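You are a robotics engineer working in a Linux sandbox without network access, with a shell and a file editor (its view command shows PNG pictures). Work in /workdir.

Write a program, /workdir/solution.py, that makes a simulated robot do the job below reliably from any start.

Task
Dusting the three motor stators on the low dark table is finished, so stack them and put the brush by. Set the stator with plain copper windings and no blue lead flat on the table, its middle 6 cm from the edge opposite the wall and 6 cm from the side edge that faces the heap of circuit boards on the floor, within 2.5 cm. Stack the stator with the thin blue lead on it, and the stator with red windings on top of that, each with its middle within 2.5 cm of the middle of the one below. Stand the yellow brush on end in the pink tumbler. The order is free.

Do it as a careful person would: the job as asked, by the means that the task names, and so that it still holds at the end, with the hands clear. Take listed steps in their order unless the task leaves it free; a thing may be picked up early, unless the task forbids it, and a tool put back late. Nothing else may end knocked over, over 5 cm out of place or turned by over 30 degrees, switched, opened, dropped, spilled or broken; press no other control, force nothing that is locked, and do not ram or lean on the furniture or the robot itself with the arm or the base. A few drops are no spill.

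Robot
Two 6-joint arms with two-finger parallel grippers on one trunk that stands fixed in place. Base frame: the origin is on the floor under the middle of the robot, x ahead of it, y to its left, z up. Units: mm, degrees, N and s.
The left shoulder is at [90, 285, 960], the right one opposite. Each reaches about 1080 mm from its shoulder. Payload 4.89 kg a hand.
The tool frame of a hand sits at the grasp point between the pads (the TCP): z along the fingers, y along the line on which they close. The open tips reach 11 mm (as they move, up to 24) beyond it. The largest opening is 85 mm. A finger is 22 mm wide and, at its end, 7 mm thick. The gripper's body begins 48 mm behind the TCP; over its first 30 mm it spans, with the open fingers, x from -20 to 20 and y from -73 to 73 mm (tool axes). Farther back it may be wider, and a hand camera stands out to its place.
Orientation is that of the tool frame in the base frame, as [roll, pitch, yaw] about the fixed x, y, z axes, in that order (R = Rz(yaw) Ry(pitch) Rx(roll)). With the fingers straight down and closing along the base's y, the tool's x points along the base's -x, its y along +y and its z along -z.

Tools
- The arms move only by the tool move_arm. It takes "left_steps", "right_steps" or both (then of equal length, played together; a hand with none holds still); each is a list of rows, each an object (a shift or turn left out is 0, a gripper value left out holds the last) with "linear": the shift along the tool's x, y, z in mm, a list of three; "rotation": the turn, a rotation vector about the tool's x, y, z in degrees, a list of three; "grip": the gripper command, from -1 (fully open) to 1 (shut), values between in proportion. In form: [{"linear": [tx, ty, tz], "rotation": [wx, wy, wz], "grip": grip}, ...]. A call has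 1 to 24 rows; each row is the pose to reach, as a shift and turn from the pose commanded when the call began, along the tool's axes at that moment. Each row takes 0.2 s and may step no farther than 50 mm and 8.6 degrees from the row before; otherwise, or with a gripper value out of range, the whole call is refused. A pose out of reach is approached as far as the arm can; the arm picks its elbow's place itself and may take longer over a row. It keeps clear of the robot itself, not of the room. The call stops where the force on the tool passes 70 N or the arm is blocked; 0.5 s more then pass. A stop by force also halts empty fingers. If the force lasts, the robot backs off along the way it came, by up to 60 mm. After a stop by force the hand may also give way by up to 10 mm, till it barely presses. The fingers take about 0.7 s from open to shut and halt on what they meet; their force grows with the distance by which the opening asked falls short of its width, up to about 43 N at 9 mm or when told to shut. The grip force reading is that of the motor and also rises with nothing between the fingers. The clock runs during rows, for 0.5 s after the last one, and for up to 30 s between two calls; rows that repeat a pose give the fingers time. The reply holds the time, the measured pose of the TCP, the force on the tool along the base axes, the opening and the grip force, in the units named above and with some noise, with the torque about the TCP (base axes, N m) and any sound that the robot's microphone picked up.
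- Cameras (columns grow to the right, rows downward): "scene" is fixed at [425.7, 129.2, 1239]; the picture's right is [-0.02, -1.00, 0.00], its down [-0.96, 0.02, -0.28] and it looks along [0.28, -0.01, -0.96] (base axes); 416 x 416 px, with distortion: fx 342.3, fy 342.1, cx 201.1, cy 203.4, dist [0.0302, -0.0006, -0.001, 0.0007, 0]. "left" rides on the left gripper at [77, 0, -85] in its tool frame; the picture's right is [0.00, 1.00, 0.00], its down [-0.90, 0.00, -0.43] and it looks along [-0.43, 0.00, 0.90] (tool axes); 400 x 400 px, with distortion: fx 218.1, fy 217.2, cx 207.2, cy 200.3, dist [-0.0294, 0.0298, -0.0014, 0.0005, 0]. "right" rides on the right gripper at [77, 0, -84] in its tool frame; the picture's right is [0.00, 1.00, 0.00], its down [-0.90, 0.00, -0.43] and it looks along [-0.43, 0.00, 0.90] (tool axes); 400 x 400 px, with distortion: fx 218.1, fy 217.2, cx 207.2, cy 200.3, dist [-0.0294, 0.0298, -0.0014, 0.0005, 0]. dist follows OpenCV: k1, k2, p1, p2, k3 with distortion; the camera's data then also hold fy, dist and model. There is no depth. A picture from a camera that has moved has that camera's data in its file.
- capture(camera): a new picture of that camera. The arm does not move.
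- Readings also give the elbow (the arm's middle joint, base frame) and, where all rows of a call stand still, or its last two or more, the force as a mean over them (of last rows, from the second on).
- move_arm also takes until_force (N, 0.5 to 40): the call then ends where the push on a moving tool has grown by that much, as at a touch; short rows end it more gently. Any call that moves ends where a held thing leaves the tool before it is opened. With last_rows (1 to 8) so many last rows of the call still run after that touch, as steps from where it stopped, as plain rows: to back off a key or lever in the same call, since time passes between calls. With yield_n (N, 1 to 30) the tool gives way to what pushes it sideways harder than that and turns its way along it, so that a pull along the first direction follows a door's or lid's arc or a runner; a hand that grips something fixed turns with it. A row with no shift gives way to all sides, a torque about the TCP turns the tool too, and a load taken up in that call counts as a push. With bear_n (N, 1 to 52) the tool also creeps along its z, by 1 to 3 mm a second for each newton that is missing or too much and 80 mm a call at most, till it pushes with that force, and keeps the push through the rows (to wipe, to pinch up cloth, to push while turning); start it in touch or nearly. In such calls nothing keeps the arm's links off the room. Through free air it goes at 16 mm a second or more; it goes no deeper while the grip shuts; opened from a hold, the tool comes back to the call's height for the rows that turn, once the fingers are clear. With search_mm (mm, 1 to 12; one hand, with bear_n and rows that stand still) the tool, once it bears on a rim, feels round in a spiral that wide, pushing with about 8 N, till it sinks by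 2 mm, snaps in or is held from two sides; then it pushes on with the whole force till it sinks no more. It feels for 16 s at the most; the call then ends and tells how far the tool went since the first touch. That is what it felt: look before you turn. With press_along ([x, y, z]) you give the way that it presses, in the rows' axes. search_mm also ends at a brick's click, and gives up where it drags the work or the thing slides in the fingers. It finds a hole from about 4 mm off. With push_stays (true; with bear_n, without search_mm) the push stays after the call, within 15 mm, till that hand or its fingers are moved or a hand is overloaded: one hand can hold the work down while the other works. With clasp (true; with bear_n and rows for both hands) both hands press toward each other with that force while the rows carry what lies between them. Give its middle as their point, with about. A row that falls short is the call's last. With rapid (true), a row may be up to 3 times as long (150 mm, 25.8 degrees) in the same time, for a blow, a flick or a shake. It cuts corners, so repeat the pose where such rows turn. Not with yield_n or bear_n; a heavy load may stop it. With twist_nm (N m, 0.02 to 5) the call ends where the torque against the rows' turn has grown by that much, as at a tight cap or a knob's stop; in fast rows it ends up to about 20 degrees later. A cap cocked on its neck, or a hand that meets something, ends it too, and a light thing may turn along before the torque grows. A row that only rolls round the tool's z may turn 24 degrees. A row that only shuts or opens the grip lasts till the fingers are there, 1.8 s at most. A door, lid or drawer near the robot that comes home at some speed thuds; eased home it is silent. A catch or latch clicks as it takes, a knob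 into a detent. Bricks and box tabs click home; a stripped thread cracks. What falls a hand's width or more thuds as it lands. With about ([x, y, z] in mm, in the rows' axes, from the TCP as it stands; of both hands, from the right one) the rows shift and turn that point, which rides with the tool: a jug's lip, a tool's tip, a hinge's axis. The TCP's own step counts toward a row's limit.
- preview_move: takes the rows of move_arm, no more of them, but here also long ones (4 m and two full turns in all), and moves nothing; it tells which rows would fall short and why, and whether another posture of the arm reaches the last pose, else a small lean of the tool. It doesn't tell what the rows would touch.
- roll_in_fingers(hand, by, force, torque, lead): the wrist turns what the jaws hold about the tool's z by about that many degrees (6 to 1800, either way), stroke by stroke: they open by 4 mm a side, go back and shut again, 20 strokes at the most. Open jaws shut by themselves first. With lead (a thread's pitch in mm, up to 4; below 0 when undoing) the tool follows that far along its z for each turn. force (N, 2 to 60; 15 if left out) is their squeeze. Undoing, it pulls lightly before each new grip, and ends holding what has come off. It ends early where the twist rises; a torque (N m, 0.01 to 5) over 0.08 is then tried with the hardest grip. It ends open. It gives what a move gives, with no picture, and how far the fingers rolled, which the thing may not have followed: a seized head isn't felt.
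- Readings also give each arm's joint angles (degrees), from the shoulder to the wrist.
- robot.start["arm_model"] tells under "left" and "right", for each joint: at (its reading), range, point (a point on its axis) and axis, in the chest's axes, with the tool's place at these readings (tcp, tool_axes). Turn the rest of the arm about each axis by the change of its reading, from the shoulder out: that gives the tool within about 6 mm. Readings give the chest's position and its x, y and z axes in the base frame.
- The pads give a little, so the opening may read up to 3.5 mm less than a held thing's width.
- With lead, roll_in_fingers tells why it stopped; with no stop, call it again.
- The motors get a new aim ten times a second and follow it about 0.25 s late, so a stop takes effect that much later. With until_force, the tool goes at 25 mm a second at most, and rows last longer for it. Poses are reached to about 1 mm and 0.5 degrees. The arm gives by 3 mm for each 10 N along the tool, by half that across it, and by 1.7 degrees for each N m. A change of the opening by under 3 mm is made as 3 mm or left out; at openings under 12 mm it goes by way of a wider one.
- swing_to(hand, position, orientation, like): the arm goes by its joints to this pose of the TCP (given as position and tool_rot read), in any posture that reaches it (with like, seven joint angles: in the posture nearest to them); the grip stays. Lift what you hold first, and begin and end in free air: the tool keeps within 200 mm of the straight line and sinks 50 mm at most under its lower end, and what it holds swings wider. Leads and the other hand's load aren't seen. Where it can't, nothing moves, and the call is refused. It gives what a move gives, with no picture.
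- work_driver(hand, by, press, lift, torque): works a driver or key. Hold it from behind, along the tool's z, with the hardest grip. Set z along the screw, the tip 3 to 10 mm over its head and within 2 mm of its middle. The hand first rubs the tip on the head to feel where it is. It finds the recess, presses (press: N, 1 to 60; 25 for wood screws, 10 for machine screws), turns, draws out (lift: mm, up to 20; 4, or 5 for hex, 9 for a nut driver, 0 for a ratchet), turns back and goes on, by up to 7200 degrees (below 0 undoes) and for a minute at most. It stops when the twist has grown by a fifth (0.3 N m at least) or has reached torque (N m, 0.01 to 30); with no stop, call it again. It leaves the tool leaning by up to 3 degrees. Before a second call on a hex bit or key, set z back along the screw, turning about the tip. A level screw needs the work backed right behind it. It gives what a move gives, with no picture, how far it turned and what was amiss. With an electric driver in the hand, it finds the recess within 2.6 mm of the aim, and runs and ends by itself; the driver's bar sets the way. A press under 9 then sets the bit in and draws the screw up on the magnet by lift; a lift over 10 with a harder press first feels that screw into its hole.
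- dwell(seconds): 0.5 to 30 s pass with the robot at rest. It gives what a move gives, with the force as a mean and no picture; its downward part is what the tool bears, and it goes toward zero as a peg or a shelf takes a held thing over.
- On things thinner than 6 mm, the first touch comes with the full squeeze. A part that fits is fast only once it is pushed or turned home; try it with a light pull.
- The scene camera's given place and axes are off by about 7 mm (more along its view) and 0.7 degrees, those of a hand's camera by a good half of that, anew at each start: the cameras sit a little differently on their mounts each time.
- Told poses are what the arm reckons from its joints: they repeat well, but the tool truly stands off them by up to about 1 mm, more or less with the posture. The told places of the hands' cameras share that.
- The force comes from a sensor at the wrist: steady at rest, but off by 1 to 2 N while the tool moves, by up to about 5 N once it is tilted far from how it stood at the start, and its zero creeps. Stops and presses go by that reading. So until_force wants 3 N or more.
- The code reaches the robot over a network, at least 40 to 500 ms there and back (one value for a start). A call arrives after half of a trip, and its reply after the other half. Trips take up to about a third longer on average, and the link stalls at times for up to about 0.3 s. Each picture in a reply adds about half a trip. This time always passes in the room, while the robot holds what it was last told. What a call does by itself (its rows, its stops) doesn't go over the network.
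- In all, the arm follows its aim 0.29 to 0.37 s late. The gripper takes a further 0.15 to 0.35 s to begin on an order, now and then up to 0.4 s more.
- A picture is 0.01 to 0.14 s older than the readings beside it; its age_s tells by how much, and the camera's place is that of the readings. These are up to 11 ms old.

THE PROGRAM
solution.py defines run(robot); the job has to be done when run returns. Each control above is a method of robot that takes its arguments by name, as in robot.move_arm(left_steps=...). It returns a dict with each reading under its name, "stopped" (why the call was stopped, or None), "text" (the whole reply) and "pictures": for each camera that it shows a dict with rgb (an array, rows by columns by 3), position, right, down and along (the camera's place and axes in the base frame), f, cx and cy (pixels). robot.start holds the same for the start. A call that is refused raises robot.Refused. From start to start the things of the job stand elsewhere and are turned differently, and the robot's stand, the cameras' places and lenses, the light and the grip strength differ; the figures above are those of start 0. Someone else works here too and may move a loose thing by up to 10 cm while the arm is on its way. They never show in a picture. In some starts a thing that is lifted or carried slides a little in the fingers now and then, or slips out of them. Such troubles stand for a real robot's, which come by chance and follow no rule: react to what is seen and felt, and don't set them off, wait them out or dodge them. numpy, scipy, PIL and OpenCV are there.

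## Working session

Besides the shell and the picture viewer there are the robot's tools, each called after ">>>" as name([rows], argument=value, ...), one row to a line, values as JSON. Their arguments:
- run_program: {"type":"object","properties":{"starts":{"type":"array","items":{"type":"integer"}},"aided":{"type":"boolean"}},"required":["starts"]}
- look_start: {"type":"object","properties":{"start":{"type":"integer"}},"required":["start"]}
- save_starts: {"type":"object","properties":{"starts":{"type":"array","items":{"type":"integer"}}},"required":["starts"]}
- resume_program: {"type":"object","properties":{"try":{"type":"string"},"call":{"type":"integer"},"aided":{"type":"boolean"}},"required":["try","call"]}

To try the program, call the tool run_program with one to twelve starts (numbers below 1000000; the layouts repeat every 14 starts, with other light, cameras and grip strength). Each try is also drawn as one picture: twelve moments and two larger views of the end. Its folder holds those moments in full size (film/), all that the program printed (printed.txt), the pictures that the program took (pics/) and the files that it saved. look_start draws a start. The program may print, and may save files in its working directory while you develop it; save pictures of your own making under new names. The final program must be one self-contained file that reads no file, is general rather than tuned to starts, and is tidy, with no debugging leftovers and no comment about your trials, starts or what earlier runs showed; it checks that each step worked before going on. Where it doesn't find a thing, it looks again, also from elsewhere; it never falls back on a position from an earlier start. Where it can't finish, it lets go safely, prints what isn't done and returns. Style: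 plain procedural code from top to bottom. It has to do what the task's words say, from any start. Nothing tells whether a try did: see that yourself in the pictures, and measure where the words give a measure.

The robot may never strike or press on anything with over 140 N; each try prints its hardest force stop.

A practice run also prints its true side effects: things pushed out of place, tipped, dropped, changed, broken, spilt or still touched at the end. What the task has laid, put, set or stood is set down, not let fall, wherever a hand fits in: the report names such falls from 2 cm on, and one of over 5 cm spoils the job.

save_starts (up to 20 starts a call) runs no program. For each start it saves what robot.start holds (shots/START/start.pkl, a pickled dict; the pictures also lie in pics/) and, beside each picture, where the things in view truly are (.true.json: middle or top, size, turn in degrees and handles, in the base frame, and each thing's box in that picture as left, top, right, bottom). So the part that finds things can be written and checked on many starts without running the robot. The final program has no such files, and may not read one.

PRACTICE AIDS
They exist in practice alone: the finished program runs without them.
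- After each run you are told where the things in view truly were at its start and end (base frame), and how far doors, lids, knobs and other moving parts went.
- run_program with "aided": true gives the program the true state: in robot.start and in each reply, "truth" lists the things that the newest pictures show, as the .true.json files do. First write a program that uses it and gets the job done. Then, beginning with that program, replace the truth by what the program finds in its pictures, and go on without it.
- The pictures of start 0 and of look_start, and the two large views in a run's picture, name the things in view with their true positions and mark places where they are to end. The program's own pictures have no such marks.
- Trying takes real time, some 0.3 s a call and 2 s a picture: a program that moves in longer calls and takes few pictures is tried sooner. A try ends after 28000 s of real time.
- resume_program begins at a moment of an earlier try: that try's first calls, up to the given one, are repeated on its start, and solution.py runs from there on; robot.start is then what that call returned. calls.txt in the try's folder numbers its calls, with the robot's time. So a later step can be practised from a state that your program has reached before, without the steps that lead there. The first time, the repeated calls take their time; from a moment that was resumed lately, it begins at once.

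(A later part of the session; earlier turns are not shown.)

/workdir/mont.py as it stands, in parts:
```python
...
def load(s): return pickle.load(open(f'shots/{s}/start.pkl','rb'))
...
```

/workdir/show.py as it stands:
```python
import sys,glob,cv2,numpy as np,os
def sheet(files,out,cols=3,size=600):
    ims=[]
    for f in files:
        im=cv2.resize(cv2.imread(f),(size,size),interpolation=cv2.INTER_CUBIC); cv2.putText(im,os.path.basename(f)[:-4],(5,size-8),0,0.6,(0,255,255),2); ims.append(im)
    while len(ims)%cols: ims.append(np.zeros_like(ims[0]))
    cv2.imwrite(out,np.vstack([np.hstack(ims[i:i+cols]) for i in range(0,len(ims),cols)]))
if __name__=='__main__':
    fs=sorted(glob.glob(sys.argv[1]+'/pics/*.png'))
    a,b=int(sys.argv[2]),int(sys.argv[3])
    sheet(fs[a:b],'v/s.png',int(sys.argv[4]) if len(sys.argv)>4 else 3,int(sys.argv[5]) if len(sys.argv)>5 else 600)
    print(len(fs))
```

View /workdir/v/s1.png

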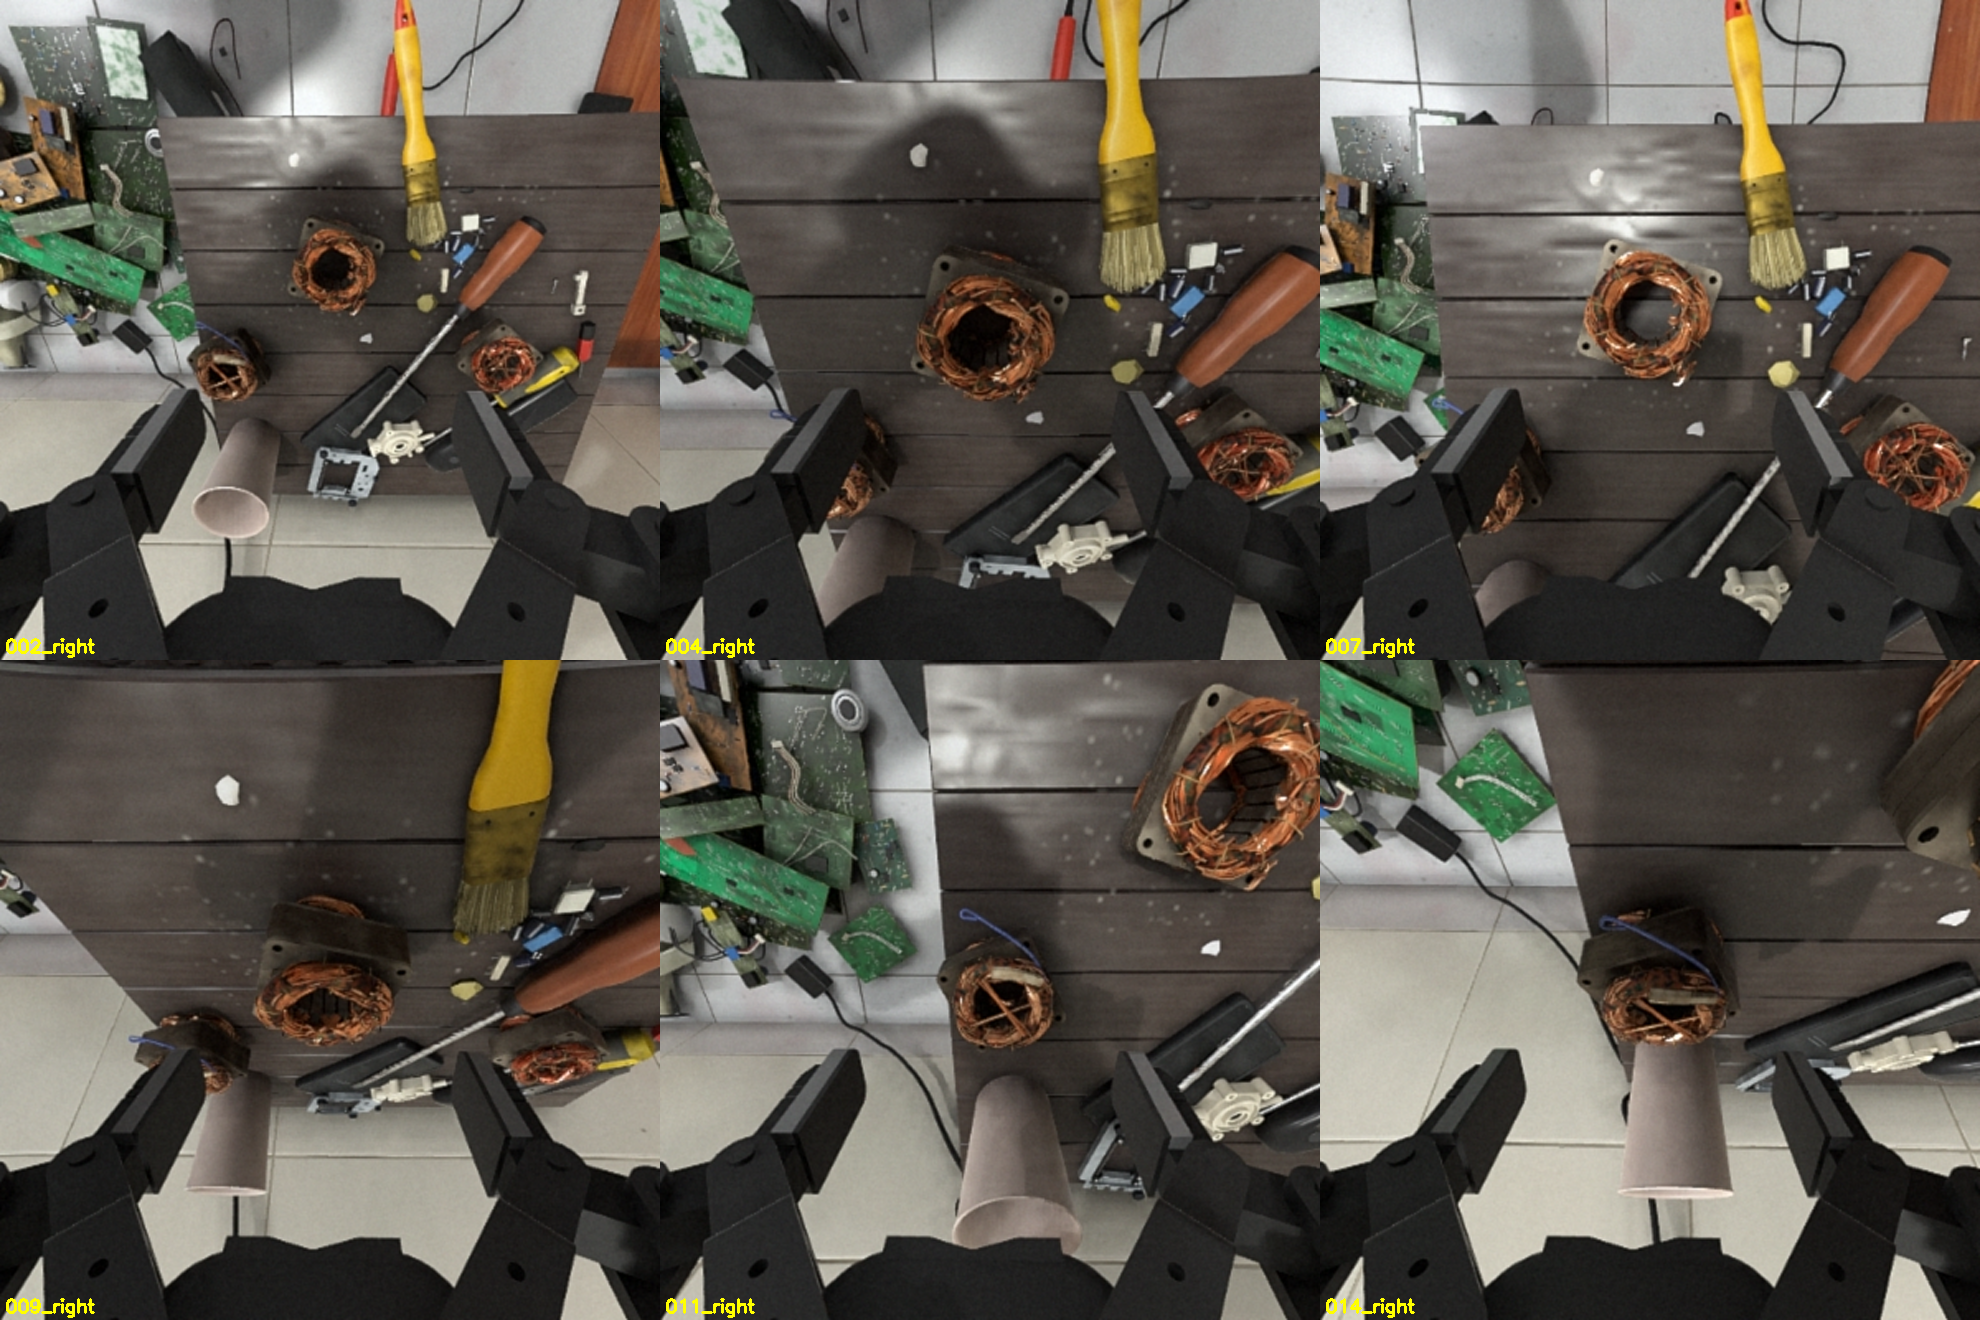

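View /workdir/v/s.png

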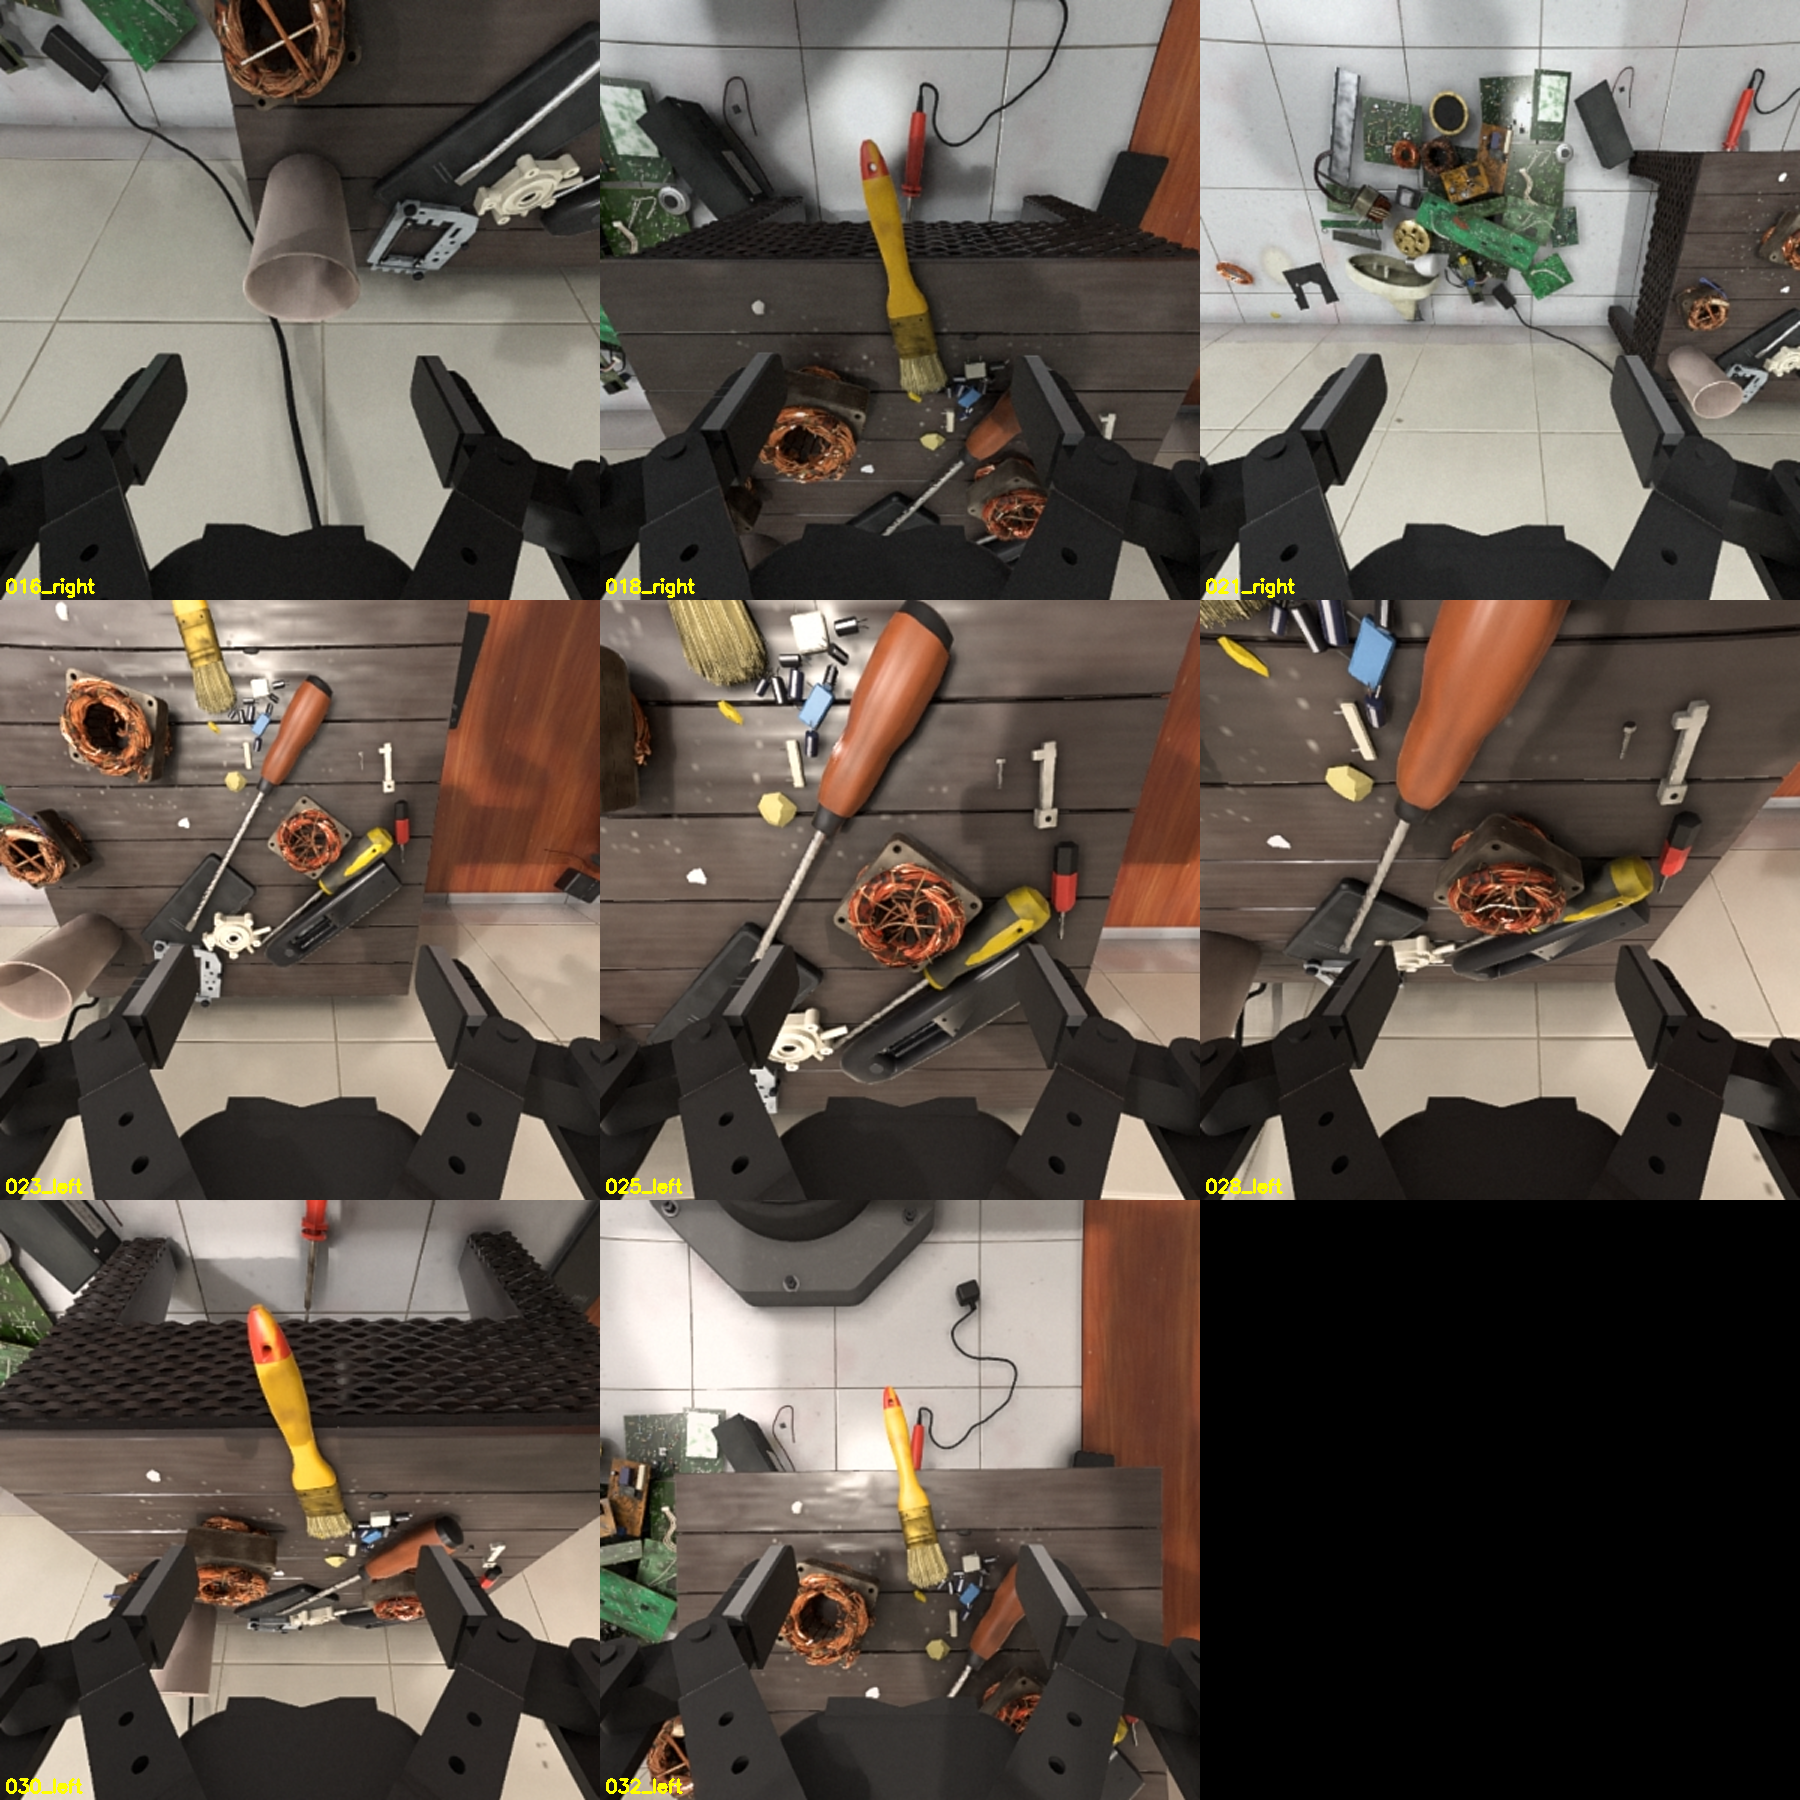

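```bash
cd /workdir; cat > dev.py <<'E'
import numpy as np, cv2, pickle, json
def project(p,P):
    d=np.asarray(P,float)-p['position']
    z=d@p['along']; x=d@p['right']/z; y=d@p['down']/z
    k1,k2,p1,p2,k3=p['dist']; r2=x*x+y*y; g=1+r2*(k1+r2*(k2+r2*k3))
    return np.stack([p['f']*(x*g+2*p1*x*y+p2*(r2+2*x*x))+p['cx'], p['fy']*(y*g+p1*(r2+2*y*y)+2*p2*x*y)+p['cy']],-1)
def rect(p,c,z,half,res):
    g=np.arange(-half,half+1e-6,res); X,Y=np.meshgrid(c[0]+g,c[1]+g,indexing='ij')
    uv=project(p,np.stack([X,Y,np.full_like(X,z)],-1)).astype(np.float32)
    return cv2.remap(p['rgb'],uv[...,0],uv[...,1],cv2.INTER_CUBIC)
def grid(im,half,res):
    im=im.copy()
    for k in range(-int(half)//10*10,int(half)+1,10):
        i=int((k+half)/res)
        for j in range(-int(half)//10*10,int(half)+1,10):
            cv2.circle(im,(int((j+half)/res),i),2 if (j or k) else 4,(0,255,255),-1)
    return im
E
python3 -c "
from dev import *
L=pickle.load(open('runs/003_start0/log.pkl','rb'))
P=[list(l['pictures'].values())[0] for l in L]
C=[(2,(639,125),338),(2,(639,125),347),(4,(723,21),334),(4,(723,21),345),(9,(725,271),328),(10,(725,271),328)]
ims=[grid((255*(rect(P[i],c,z,60,.2)/255.)**.7).astype(np.uint8),60,.2) for i,c,z in C]
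cv2.imwrite('v/s.png',np.vstack([np.hstack(ims[:3]),np.hstack(ims[3:])])[:,:,::-1])
for p in P: print(p['position'])
"
```

```text
[561.8 126.2 603.4]
[563.  125.6 483.6]
[619.3 125.9 516.5]
[500.9 126.5 425. ]
[645.9  21.2 503.9]
[605.6  21.7 413.7]
[689.2  35.1 503.8]
[467.2 184.2 481.7]
[ 526.4 -249.9  735. ]
[646.8 269.9 604. ]
[646.9 270.6 464.2]
[595.2 270.4 413.5]
[413.2 182.  414.4]
[549.4 181.9 558.9]
```

View /workdir/v/s.png

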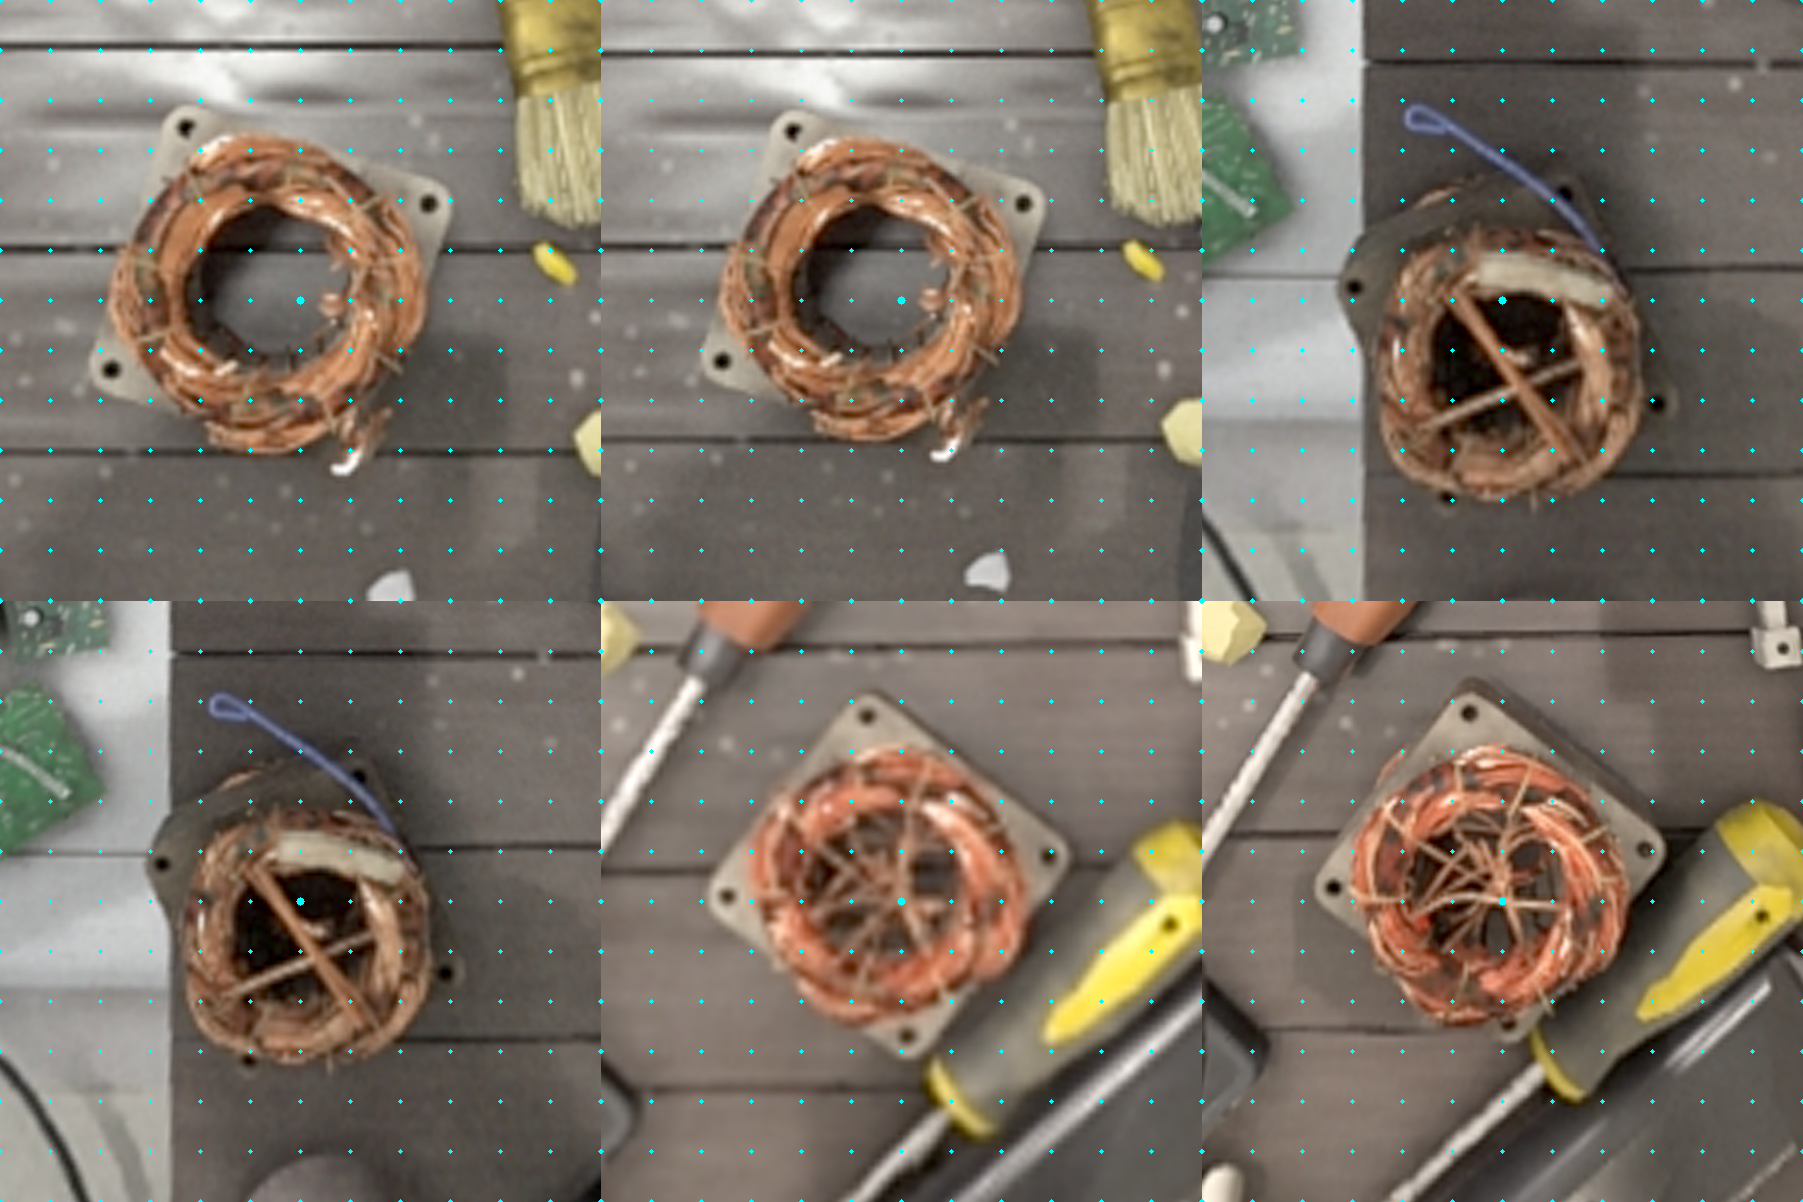

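```bash
cd /workdir; cat > aided.py <<'E'
import numpy as np, pickle
from scipy.spatial.transform import Rotation as Rot
S={}
LOG=[]
def pose(h):
    r=S['r']; return np.array(r[h+'_position'],float), Rot.from_euler('xyz',r[h+'_tool_rot'],degrees=True).as_matrix()
def rows(h,p,R,step=45,turn=8):
    p0,R0=pose(h)
    d=R0.T@(np.array(p,float)-p0); w=np.degrees(Rot.from_matrix(R0.T@R).as_rotvec())
    n=int(max(1,np.ceil(np.linalg.norm(d)/step),np.ceil(np.linalg.norm(w)/turn)))
    return [dict(linear=list(d*k/n),rotation=list(w*k/n)) for k in range(1,n+1)]
def ori(yaw=0,pitch=0):
    return Rot.from_euler('z',yaw,degrees=True).as_matrix()@Rot.from_euler('y',-pitch,degrees=True).as_matrix()@np.diag([-1.,1,-1])
def say(h,tag):
    r=S['r']; print(f"{r['t']:.1f} {tag} {h}",r[h+'_position'],r[h+'_tool_rot'],'F',r[h+'_contact_force'],'T',r[h+'_ft_torque'],'gap',r[h+'_finger_gap'],r[h+'_finger_force'],r['stopped'],[l for l in r['text'].split('\n') if not l.startswith(('left_','right_','t:','chest','left joints','right joints'))])
def go(h,p,R=None,step=45,turn=8,tag='',gap=None,**kw):
    if R is None: R=pose(h)[1]
    while True:
        rs=rows(h,p,R,step,turn)
        if gap is not None:
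            for o in rs:o['grip']=1-2*gap/85
        S['r']=S['robot'].move_arm(**{h+'_steps':rs[:24]},**kw)
        say(h,tag)
        if len(rs)<=24 or S['r']['stopped']: return
def grip(h,gap):
    S['r']=S['robot'].move_arm(**{h+'_steps':[dict(grip=1-2*gap/85)]*3}); say(h,'grip')
def look(h):
    c=S['robot'].capture(camera=h); LOG.append((h,S['r'],c))
    for t in c['truth']:
        o=S['T'].get(t['name'])
        if o and 'capac' not in t['name'] and 'scrap' not in t['name'] and np.linalg.norm(np.subtract(o['centre'],t['centre']))>2: print('   moved',t['name'],o['centre'],t['centre'],t.get('yaw'),t.get('tilt'))
        S['T'][t['name']]=t
def body(n):
    t=S['T'][n]; c=np.array(t['centre']); a=np.radians(t['yaw'])
    if 'blue' in n: c[:2]-=12*np.array([np.cos(a),np.sin(a)])
    return c,t['yaw']
def run(robot):
    S.update(robot=robot,r=robot.start,T={t['name']:t for t in robot.start['truth']})
    tb=np.array(S['T']['low table']['centre']); goal=tb[:2]-140
    park={'left':[560,450,650],'right':[560,-300,650]}
    try:
        # brush
        h='right'
        for k in range(4):
            c,yaw=body('yellow brush'); d=np.array([np.cos(np.radians(yaw)),np.sin(np.radians(yaw)),0])
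            g=c-48*d; R=ori(yaw,45)
            if k==0: go(h,g+[40,0,200],ori(),tag='over',gap=50); look(h)
            go(h,g-R[:,2]*70+[0,0,20],R,tag='pre'); look(h)
            if np.linalg.norm(body('yellow brush')[0]-c)<3: break
        go(h,g-R[:,2]*5,R,step=20,tag='at'); look(h); grip(h,0); look(h)
        go(h,g+[0,0,60],step=20,tag='lift'); look(h)
        go(h,g+[0,0,220],tag='lift'); look(h)
        go(h,g+[0,0,250],R@Rot.from_euler('z',-90,degrees=True).as_matrix(),tag='roll')
        R2=ori(25,45)@Rot.from_euler('z',180,degrees=True).as_matrix()
        go(h,g+[100,-50,260],R2,tag='roll'); look(h)
        for k in range(4):
            c,_=body('pink tumbler')
            go(h,np.array([c[0],c[1],398+129+15])-R2[:,2]*5,R2,tag='over cup'); look(h); look('scene')
            if np.linalg.norm(body('pink tumbler')[0]-c)<3: break
        p=pose(h)[0]
        go(h,p-[0,0,90],step=20,tag='in',until_force=4)
        go(h,p-[0,0,125],step=1.5,tag='in',until_force=3); look(h)
        grip(h,45); look(h)
        p=pose(h)[0]
        go(h,p-R2[:,2]*80,step=20,tag='back'); look(h)
        go(h,[600,-200,600],R2@Rot.from_euler('z',90,degrees=True).as_matrix(),tag='park')
        go(h,park[h],ori(),tag='park',gap=85); look('scene')
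        top=300; below=None
        for n,hg,H,w in (('copper stator',33,52,85),('stator with a blue lead',32,48,78),('red stator',32,38,72)):
            c,yaw=body(n)
            h='left' if c[1]>5 else 'right'
            for k in range(4):
                c,yaw=body(n)
                if 'copper' in n: y=(yaw+45)%90-45
                elif 'blue' in n: y=(yaw+90)%180-90
                else: y=(yaw+90+90)%180-90
                R=ori(y)
                if k==0: go(h,[c[0],c[1],500],R,tag='over '+n,gap=w); look(h)
                go(h,[c[0],c[1],410],R,tag='pre'); look(h)
                if np.linalg.norm(body(n)[0]-c)<3: break
            go(h,[c[0],c[1],300+hg],R,step=20,tag='at',until_force=8); look(h); grip(h,0); look(h)
            go(h,[c[0],c[1],top+hg+45],step=20,tag='lift'); look(h)
            t=goal if below is None else body(below)[0]
            go(h,[t[0],t[1],top+hg+20],step=30,tag='carry'); look(h)
            go(h,[t[0],t[1],top+hg-12],step=1.5,tag='down',until_force=5); look(h)
            grip(h,w); look(h)
            p=pose(h)[0]
            go(h,p+[0,0,100],step=20,tag='up'); look(h)
            go(h,park[h],ori(),tag='park'); look('scene')
            top=S['T'][n]['foot_top_z'][1]; below=n
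            print(S['T'][n])
    finally:
        pickle.dump(LOG,open('log.pkl','wb'))
E
cp aided.py solution.py
```

```text
(no output)
```

>>> run_program(starts=[0], aided=true)

```text
start 0: the program ran to its end; ended at 126 s after 88 calls; force stops 0; side effects: driver yellow was pushed out of place; picture: runs/004_start0/film.png
truly, at the start (base frame, mm): copper stator middle [639.0, 125.0, 326.0], turned -107.0 degrees; low table middle [732.0, 190.0, 150.0], turned -90.0 degrees; stator with a blue lead middle [723.0, 21.0, 324.0], turned -156.0 degrees; red stator middle [725.0, 271.0, 319.0], turned -128.0 degrees; yellow brush middle [544.0, 183.0, 305.0], turned 12.0 degrees; pink tumbler middle [838.0, 34.0, 349.0], turned 87.0 degrees; small red screwdriver middle [724.0, 358.0, 306.0], turned 8.0 degrees; plastic lever middle [668.0, 338.0, 303.0], turned 7.0 degrees; yellow screwdriver middle [788.0, 278.0, 309.0], turned -45.0 degrees; brown screwdriver middle [716.0, 211.0, 313.0], turned -32.0 degrees; remote control middle [814.0, 290.0, 311.0], turned -49.0 degrees; adapter cord middle [928.0, -16.0, 391.0]; small dark blue capacitor middle [648.0, 227.0, 305.0], turned -20.0 degrees; pale blue box capacitor middle [633.0, 231.0, 302.0], turned -38.0 degrees; white capacitor middle [608.0, 232.0, 303.0], turned -82.0 degrees; ceramic resistor middle [657.0, 218.0, 302.0], turned 2.0 degrees
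truly, at the end (base frame, mm): copper stator middle [593.0, 52.0, 326.0], turned -107.0 degrees; low table middle [732.0, 190.0, 150.0], turned -90.0 degrees; stator with a blue lead middle [583.0, 48.0, 372.0], turned -156.0 degrees; red stator middle [596.0, 52.0, 412.0], turned -128.0 degrees; yellow brush middle [544.0, 183.0, 305.0], turned 12.0 degrees; pink tumbler middle [838.0, 34.0, 349.0], turned 87.0 degrees; plastic lever middle [668.0, 338.0, 303.0], turned 7.0 degrees; small screw middle [662.0, 316.0, 302.0], turned 5.0 degrees; small red screwdriver middle [724.0, 358.0, 306.0], turned 8.0 degrees; brown screwdriver middle [716.0, 211.0, 313.0], turned -32.0 degrees; small black capacitor middle [605.0, 247.0, 303.0], turned -80.0 degrees; small black capacitor middle [615.0, 243.0, 305.0], turned 60.0 degrees; small black capacitor middle [623.0, 239.0, 305.0], turned -16.0 degrees; white capacitor middle [608.0, 232.0, 303.0], turned -82.0 degrees; yellow screwdriver middle [788.0, 276.0, 309.0], turned -45.0 degrees; black plastic scrap middle [583.0, 227.0, 301.0], turned -80.0 degrees
0.0] gap 78.8 0.1 None []
97.0 park left [561.8, 448.6, 650.1] [179.7, -0.4, 179.8] F [-0.2, 0.0, -0.3] T [0.01, -0.03, 0.01] gap 78.8 0.0 None []
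{'name': 'stator with a blue lead', 'centre': [583.0, 48.0, 372.0], 'size': [81.0, 57.0, 48.0], 'yaw': -156.0, 'tilt': 0, 'foot_top_z': [348.0, 397.0]}
100.2 over red stator left [725.6, 271.7, 502.6] [-179.8, 0.4, 142.2] F [-0.1, 0.2, 0.0] T [-0.03, -0.01, 0.0] gap 72.9 0.0 None []
102.8 pre left [725.0, 271.8, 409.2] [180.0, -0.1, 141.7] F [-0.2, 0.3, 0.4] T [-0.04, -0.03, 0.01] gap 72.9 0.1 None []
106.8 at left [725.2, 271.4, 332.4] [179.9, -0.2, 142.2] F [-0.5, -0.2, 2.0] T [0.01, -0.04, 0.02] gap 72.9 0.1 None []
   moved yellow screwdriver [788.0, 278.0, 309.0] [791.0, 280.0, 309.0] -46.0 30
   moved remote control [814.0, 290.0, 311.0] [816.0, 291.0, 311.0] -51.0 0
109.0 grip left [725.2, 271.3, 332.8] [179.8, -0.2, 142.3] F [-1.3, 0.6, 3.7] T [0.05, -0.02, 0.0] gap 55.9 42.4 None []
   moved yellow screwdriver [791.0, 280.0, 309.0] [789.0, 277.0, 309.0] -45.0 55
111.6 lift left [724.4, 271.2, 472.5] [179.7, -0.2, 142.3] F [0.3, 0.2, -3.0] T [-0.02, 0.05, 0.0] gap 55.9 41.9 None []
   moved red stator [726.0, 271.0, 319.0] [725.0, 271.0, 459.0] -128.0 0
114.3 carry left [593.1, 52.8, 449.6] [179.8, -0.1, 142.3] F [-0.6, 0.4, -2.8] T [-0.08, -0.06, 0.02] gap 55.9 42.2 None []
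   moved red stator [725.0, 271.0, 459.0] [594.0, 52.0, 436.0] -128.0 0
118.7 down left [594.3, 52.6, 427.7] [179.9, 0.0, 142.3] F [0.1, 0.0, -3.3] T [0.0, 0.02, 0.01] gap 55.9 42.4 stopped in row 17 (left hand): the force on the tool changed by as much as was asked; the commanded pose now lies on the row's line, as far along as the tool got ["stopped in row 17 (left hand): the force on the tool changed by as much as was asked; the commanded pose now lies on the row's line, as far along as the tool got"]
   moved red stator [594.0, 52.0, 436.0] [595.0, 52.0, 414.0] -128.0 0
120.6 grip left [594.3, 52.5, 427.8] [179.9, 0.0, 142.2] F [0.0, 0.2, 0.0] T [-0.01, 0.02, 0.01] gap 72.4 0.1 None []
   moved red stator [595.0, 52.0, 414.0] [596.0, 52.0, 412.0] -128.0 3
122.6 up left [594.4, 52.6, 527.5] [179.9, 0.1, 142.3] F [-0.3, 0.2, -0.2] T [-0.02, -0.03, 0.0] gap 72.4 0.1 None []
125.6 park left [560.1, 450.1, 651.6] [-179.8, 0.1, -179.9] F [-0.2, -0.3, -0.1] T [0.05, -0.01, 0.02] gap 72.4 0.0 None []
{'name': 'red stator', 'centre': [596.0, 52.0, 412.0], 'size': [56.0, 56.0, 38.0], 'yaw': -128.0, 'tilt': 3, 'foot_top_z': [391.0, 433.0]}
```

```bash
cd /workdir; cut -c1-260 runs/004_start0/printed.txt; python3 show.py runs/004_start0 3 23 5 400; cp v/s.png v/s1.png; python3 show.py runs/004_start0 23 43 5 400
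```

```text
2.8 over right [536.8, 173.1, 504.3] [-179.9, -0.1, 180.0] F [-0.3, -0.9, -0.3] T [0.15, -0.04, 0.02] gap 50.5 0.0 None []
5.0 pre right [449.2, 162.8, 375.2] [-180.0, 45.1, -168.0] F [0.3, 1.1, 0.2] T [-0.12, 0.08, -0.08] gap 50.5 0.0 None []
6.2 at right [452.3, 163.2, 370.5] [-180.0, 45.3, -168.0] F [-0.4, 1.1, 0.3] T [-0.12, 0.01, -0.09] gap 50.5 0.2 None ["right hand out of reach, approached as far as the arm can: row 1 (row 1: the arm would meet the robot's body; short by 11.0 mm and 0.0 degre
8.6 grip right [452.2, 163.1, 370.3] [-180.0, 45.3, -167.9] F [-0.3, 0.9, 0.4] T [-0.11, 0.04, -0.07] gap 0.0 34.9 None []
9.8 lift right [454.9, 164.2, 370.4] [-180.0, 45.3, -167.9] F [0.3, 0.9, 0.1] T [-0.11, 0.06, -0.06] gap 0.0 34.1 None ["right hand out of reach, approached as far as the arm can: row 1 (row 1: the arm would meet the robot's body; short by 12.0 mm and 0.0 degr
11.5 lift right [497.6, 172.5, 524.4] [-180.0, 45.3, -167.9] F [-0.1, 1.9, -0.1] T [-0.19, 0.01, -0.17] gap 0.0 34.2 None []
14.9 roll right [496.8, 173.0, 555.1] [-135.0, 0.1, -78.1] F [0.6, 0.4, 0.4] T [-0.05, 0.12, 0.01] gap 0.0 34.7 None []
18.3 roll right [596.8, 123.1, 565.1] [179.8, -44.7, 25.1] F [0.2, 0.8, -0.7] T [-0.07, -0.01, -0.05] gap 0.0 35.1 None []
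19.8 over cup right [705.2, 83.7, 555.6] [-178.8, -44.9, 22.8] F [0.6, -0.3, -0.1] T [0.01, 0.07, 0.07] gap 0.0 34.7 None ['right hand out of reach, approached as far as the arm can: row 3 (row 3: joint 6 at its end (1 is at the shoulder); short by 13.0 mm and
24.6 in right [705.3, 83.8, 466.2] [-178.8, -45.0, 22.8] F [0.0, 0.7, 0.4] T [-0.09, 0.07, -0.03] gap 0.0 33.9 None []
30.2 in right [704.5, 83.7, 430.3] [-178.8, -45.0, 22.8] F [0.5, 0.6, 0.7] T [-0.1, 0.15, 0.0] gap 0.0 35.3 None []
32.4 grip right [704.9, 83.8, 430.6] [-178.8, -45.0, 22.8] F [0.4, 0.9, 0.1] T [-0.1, 0.08, -0.05] gap 45.1 0.0 None []
34.2 back right [654.5, 59.5, 487.0] [-178.8, -45.1, 22.8] F [-0.2, 0.7, 0.0] T [-0.07, 0.01, -0.06] gap 45.1 0.1 None []
37.5 park right [600.5, -199.3, 600.9] [-135.2, 0.0, -64.7] F [-0.3, 0.8, -0.3] T [-0.07, -0.03, -0.08] gap 45.1 0.2 None []
41.5 park right [559.9, -299.9, 650.4] [-179.9, 0.0, 179.8] F [0.6, -0.8, -0.4] T [0.12, 0.09, 0.01] gap 85.3 0.1 None []
44.2 over copper stator left [638.4, 125.0, 500.2] [-179.9, -0.2, 163.0] F [-0.1, 0.1, 0.3] T [-0.02, 0.01, 0.01] gap 85.3 0.1 None []
45.8 pre left [639.9, 124.9, 410.1] [-180.0, 0.1, 163.0] F [-0.3, 0.0, 0.2] T [0.01, -0.05, 0.01] gap 85.3 0.1 None []
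49.9 at left [638.8, 125.4, 333.1] [-180.0, 0.2, 163.0] F [-0.4, -0.2, 0.4] T [0.04, -0.05, 0.0] gap 85.3 0.0 None []
52.7 grip left [638.9, 125.0, 334.0] [-179.9, 0.3, 163.0] F [0.0, -1.2, 1.5] T [0.05, -0.01, -0.01] gap 62.1 42.4 None []
   moved copper stator [639.0, 125.0, 326.0] [640.0, 127.0, 326.0] -107.0 0
54.2 lift left [638.8, 125.6, 376.7] [-179.9, 0.2, 163.0] F [-0.1, 0.3, -5.2] T [-0.04, 0.0, -0.01] gap 62.1 42.8 None []
   moved copper stator [640.0, 127.0, 326.0] [640.0, 128.0, 369.0] -107.0 0
56.0 carry left [591.9, 49.6, 352.7] [-180.0, 0.3, 163.0] F [0.2, -0.2, -4.6] T [0.02, 0.03, 0.02] gap 62.1 42.3 None []
   moved copper stator [640.0, 128.0, 369.0] [593.0, 52.0, 345.0] -107.0 0
60.2 down left [592.4, 49.5, 334.0] [-179.9, 0.2, 163.0] F [-0.4, 0.1, -2.8] T [-0.02, -0.05, 0.0] gap 62.1 42.4 stopped in row 17 (left hand): the force on the tool changed by as much as was asked; the commanded pose now lies on the row's line, as far along a
   moved copper stator [593.0, 52.0, 345.0] [593.0, 52.0, 326.0] -107.0 0
62.4 grip left [592.3, 49.5, 334.0] [-179.9, 0.2, 163.0] F [-0.2, 0.3, 0.4] T [-0.03, -0.03, 0.01] gap 85.3 0.0 None []
64.6 up left [592.2, 50.0, 433.8] [-179.9, 0.3, 163.0] F [-0.4, 0.2, -0.3] T [-0.02, -0.07, -0.01] gap 85.3 0.1 None []
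67.9 park left [560.4, 449.0, 651.9] [179.9, -0.2, 179.9] F [-0.1, 0.3, 0.1] T [-0.02, -0.01, 0.0] gap 85.3 0.2 None []
{'name': 'copper stator', 'centre': [593.0, 52.0, 326.0], 'size': [67.0, 63.0, 52.0], 'yaw': -107.0, 'tilt': 0, 'foot_top_z': [300.0, 351.0]}
71.9 over stator with a blue lead left [735.8, 26.9, 499.1] [179.9, 0.2, -156.1] F [-0.3, 0.1, 0.2] T [-0.01, -0.03, 0.01] gap 78.3 0.1 None []
74.1 pre left [733.7, 25.3, 409.8] [179.9, 0.2, -156.1] F [-0.1, 0.4, 0.2] T [-0.04, 0.0, 0.02] gap 78.3 0.1 None []
78.2 at left [733.0, 25.4, 332.3] [-179.7, -0.1, -155.6] F [-0.2, 0.2, 0.2] T [-0.04, -0.02, 0.02] gap 78.3 0.0 None []
80.4 grip left [732.9, 25.2, 332.4] [-179.7, -0.2, -155.6] F [0.8, 0.2, 0.0] T [-0.08, 0.06, 0.02] gap 55.9 42.6 None []
82.4 lift left [734.2, 25.7, 427.5] [-179.7, -0.2, -155.6] F [-0.1, 0.2, -3.5] T [-0.02, -0.01, 0.0] gap 55.9 43.1 None []
   moved stator with a blue lead [723.0, 21.0, 324.0] [724.0, 22.0, 419.0] -156.0 0
84.4 carry left [593.9, 52.6, 403.5] [-179.7, -0.2, -155.6] F [-0.1, -0.1, -3.3] T [0.03, 0.0, 0.01] gap 55.9 42.6 None []
   moved stator with a blue lead [724.0, 22.0, 419.0] [584.0, 49.0, 395.0] -156.0 0
89.0 down left [592.8, 52.6, 380.4] [-179.7, -0.3, -155.6] F [0.0, 0.1, -2.5] T [-0.01, 0.0, 0.01] gap 55.9 42.6 stopped in row 19 (left hand): the force on the tool changed by as much as was asked; the commanded pose now lies on the row's line, as far along a
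   moved stator with a blue lead [584.0, 49.0, 395.0] [583.0, 49.0, 372.0] -156.0 0
91.0 grip left [592.8, 52.6, 380.4] [-179.7, -0.2, -155.6] F [-0.1, 0.3, 0.3] T [-0.04, -0.03, 0.0] gap 78.8 0.1 None []
93.2 up left [592.6, 52.0, 481.0] [-179.7, -0.2, -155.6] F [0.3, 0.6, 0.0] T [-0.09, 0.04, 0.0] gap 78.8 0.1 None []
97.0 park left [561.8, 448.6, 650.1] [179.7, -0.4, 179.8] F [-0.2, 0.0, -0.3] T [0.01, -0.03, 0.01] gap 78.8 0.0 None []
{'name': 'stator with a blue lead', 'centre': [583.0, 48.0, 372.0], 'size': [81.0, 57.0, 48.0], 'yaw': -156.0, 'tilt': 0, 'foot_top_z': [348.0, 397.0]}
100.2 over red stator left [725.6, 271.7, 502.6] [-179.8, 0.4, 142.2] F [-0.1, 0.2, 0.0] T [-0.03, -0.01, 0.0] gap 72.9 0.0 None []
102.8 pre left [725.0, 271.8, 409.2] [180.0, -0.1, 141.7] F [-0.2, 0.3, 0.4] T [-0.04, -0.03, 0.01] gap 72.9 0.1 None []
106.8 at left [725.2, 271.4, 332.4] [179.9, -0.2, 142.2] F [-0.5, -0.2, 2.0] T [0.01, -0.04, 0.02] gap 72.9 0.1 None []
   moved yellow screwdriver [788.0, 278.0, 309.0] [791.0, 280.0, 309.0] -46.0 30
   moved remote control [814.0, 290.0, 311.0] [816.0, 291.0, 311.0] -51.0 0
109.0 grip left [725.2, 271.3, 332.8] [179.8, -0.2, 142.3] F [-1.3, 0.6, 3.7] T [0.05, -0.02, 0.0] gap 55.9 42.4 None []
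   moved yellow screwdriver [791.0, 280.0, 309.0] [789.0, 277.0, 309.0] -45.0 55
111.6 lift left [724.4, 271.2, 472.5] [179.7, -0.2, 142.3] F [0.3, 0.2, -3.0] T [-0.02, 0.05, 0.0] gap 55.9 41.9 None []
   moved red stator [726.0, 271.0, 319.0] [725.0, 271.0, 459.0] -128.0 0
114.3 carry left [593.1, 52.8, 449.6] [179.8, -0.1, 142.3] F [-0.6, 0.4, -2.8] T [-0.08, -0.06, 0.02] gap 55.9 42.2 None []
   moved red stator [725.0, 271.0, 459.0] [594.0, 52.0, 436.0] -128.0 0
118.7 down left [594.3, 52.6, 427.7] [179.9, 0.0, 142.3] F [0.1, 0.0, -3.3] T [0.0, 0.02, 0.01] gap 55.9 42.4 stopped in row 17 (left hand): the force on the tool changed by as much as was asked; the commanded pose now lies on the row's line, as far along as t
   moved red stator [594.0, 52.0, 436.0] [595.0, 52.0, 414.0] -128.0 0
120.6 grip left [594.3, 52.5, 427.8] [179.9, 0.0, 142.2] F [0.0, 0.2, 0.0] T [-0.01, 0.02, 0.01] gap 72.4 0.1 None []
   moved red stator [595.0, 52.0, 414.0] [596.0, 52.0, 412.0] -128.0 3
122.6 up left [594.4, 52.6, 527.5] [179.9, 0.1, 142.3] F [-0.3, 0.2, -0.2] T [-0.02, -0.03, 0.0] gap 72.4 0.1 None []
125.6 park left [560.1, 450.1, 651.6] [-179.8, 0.1, -179.9] F [-0.2, -0.3, -0.1] T [0.05, -0.01, 0.02] gap 72.4 0.0 None []
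{'name': 'red stator', 'centre': [596.0, 52.0, 412.0], 'size': [56.0, 56.0, 38.0], 'yaw': -128.0, 'tilt': 3, 'foot_top_z': [391.0, 433.0]}
46
46
```

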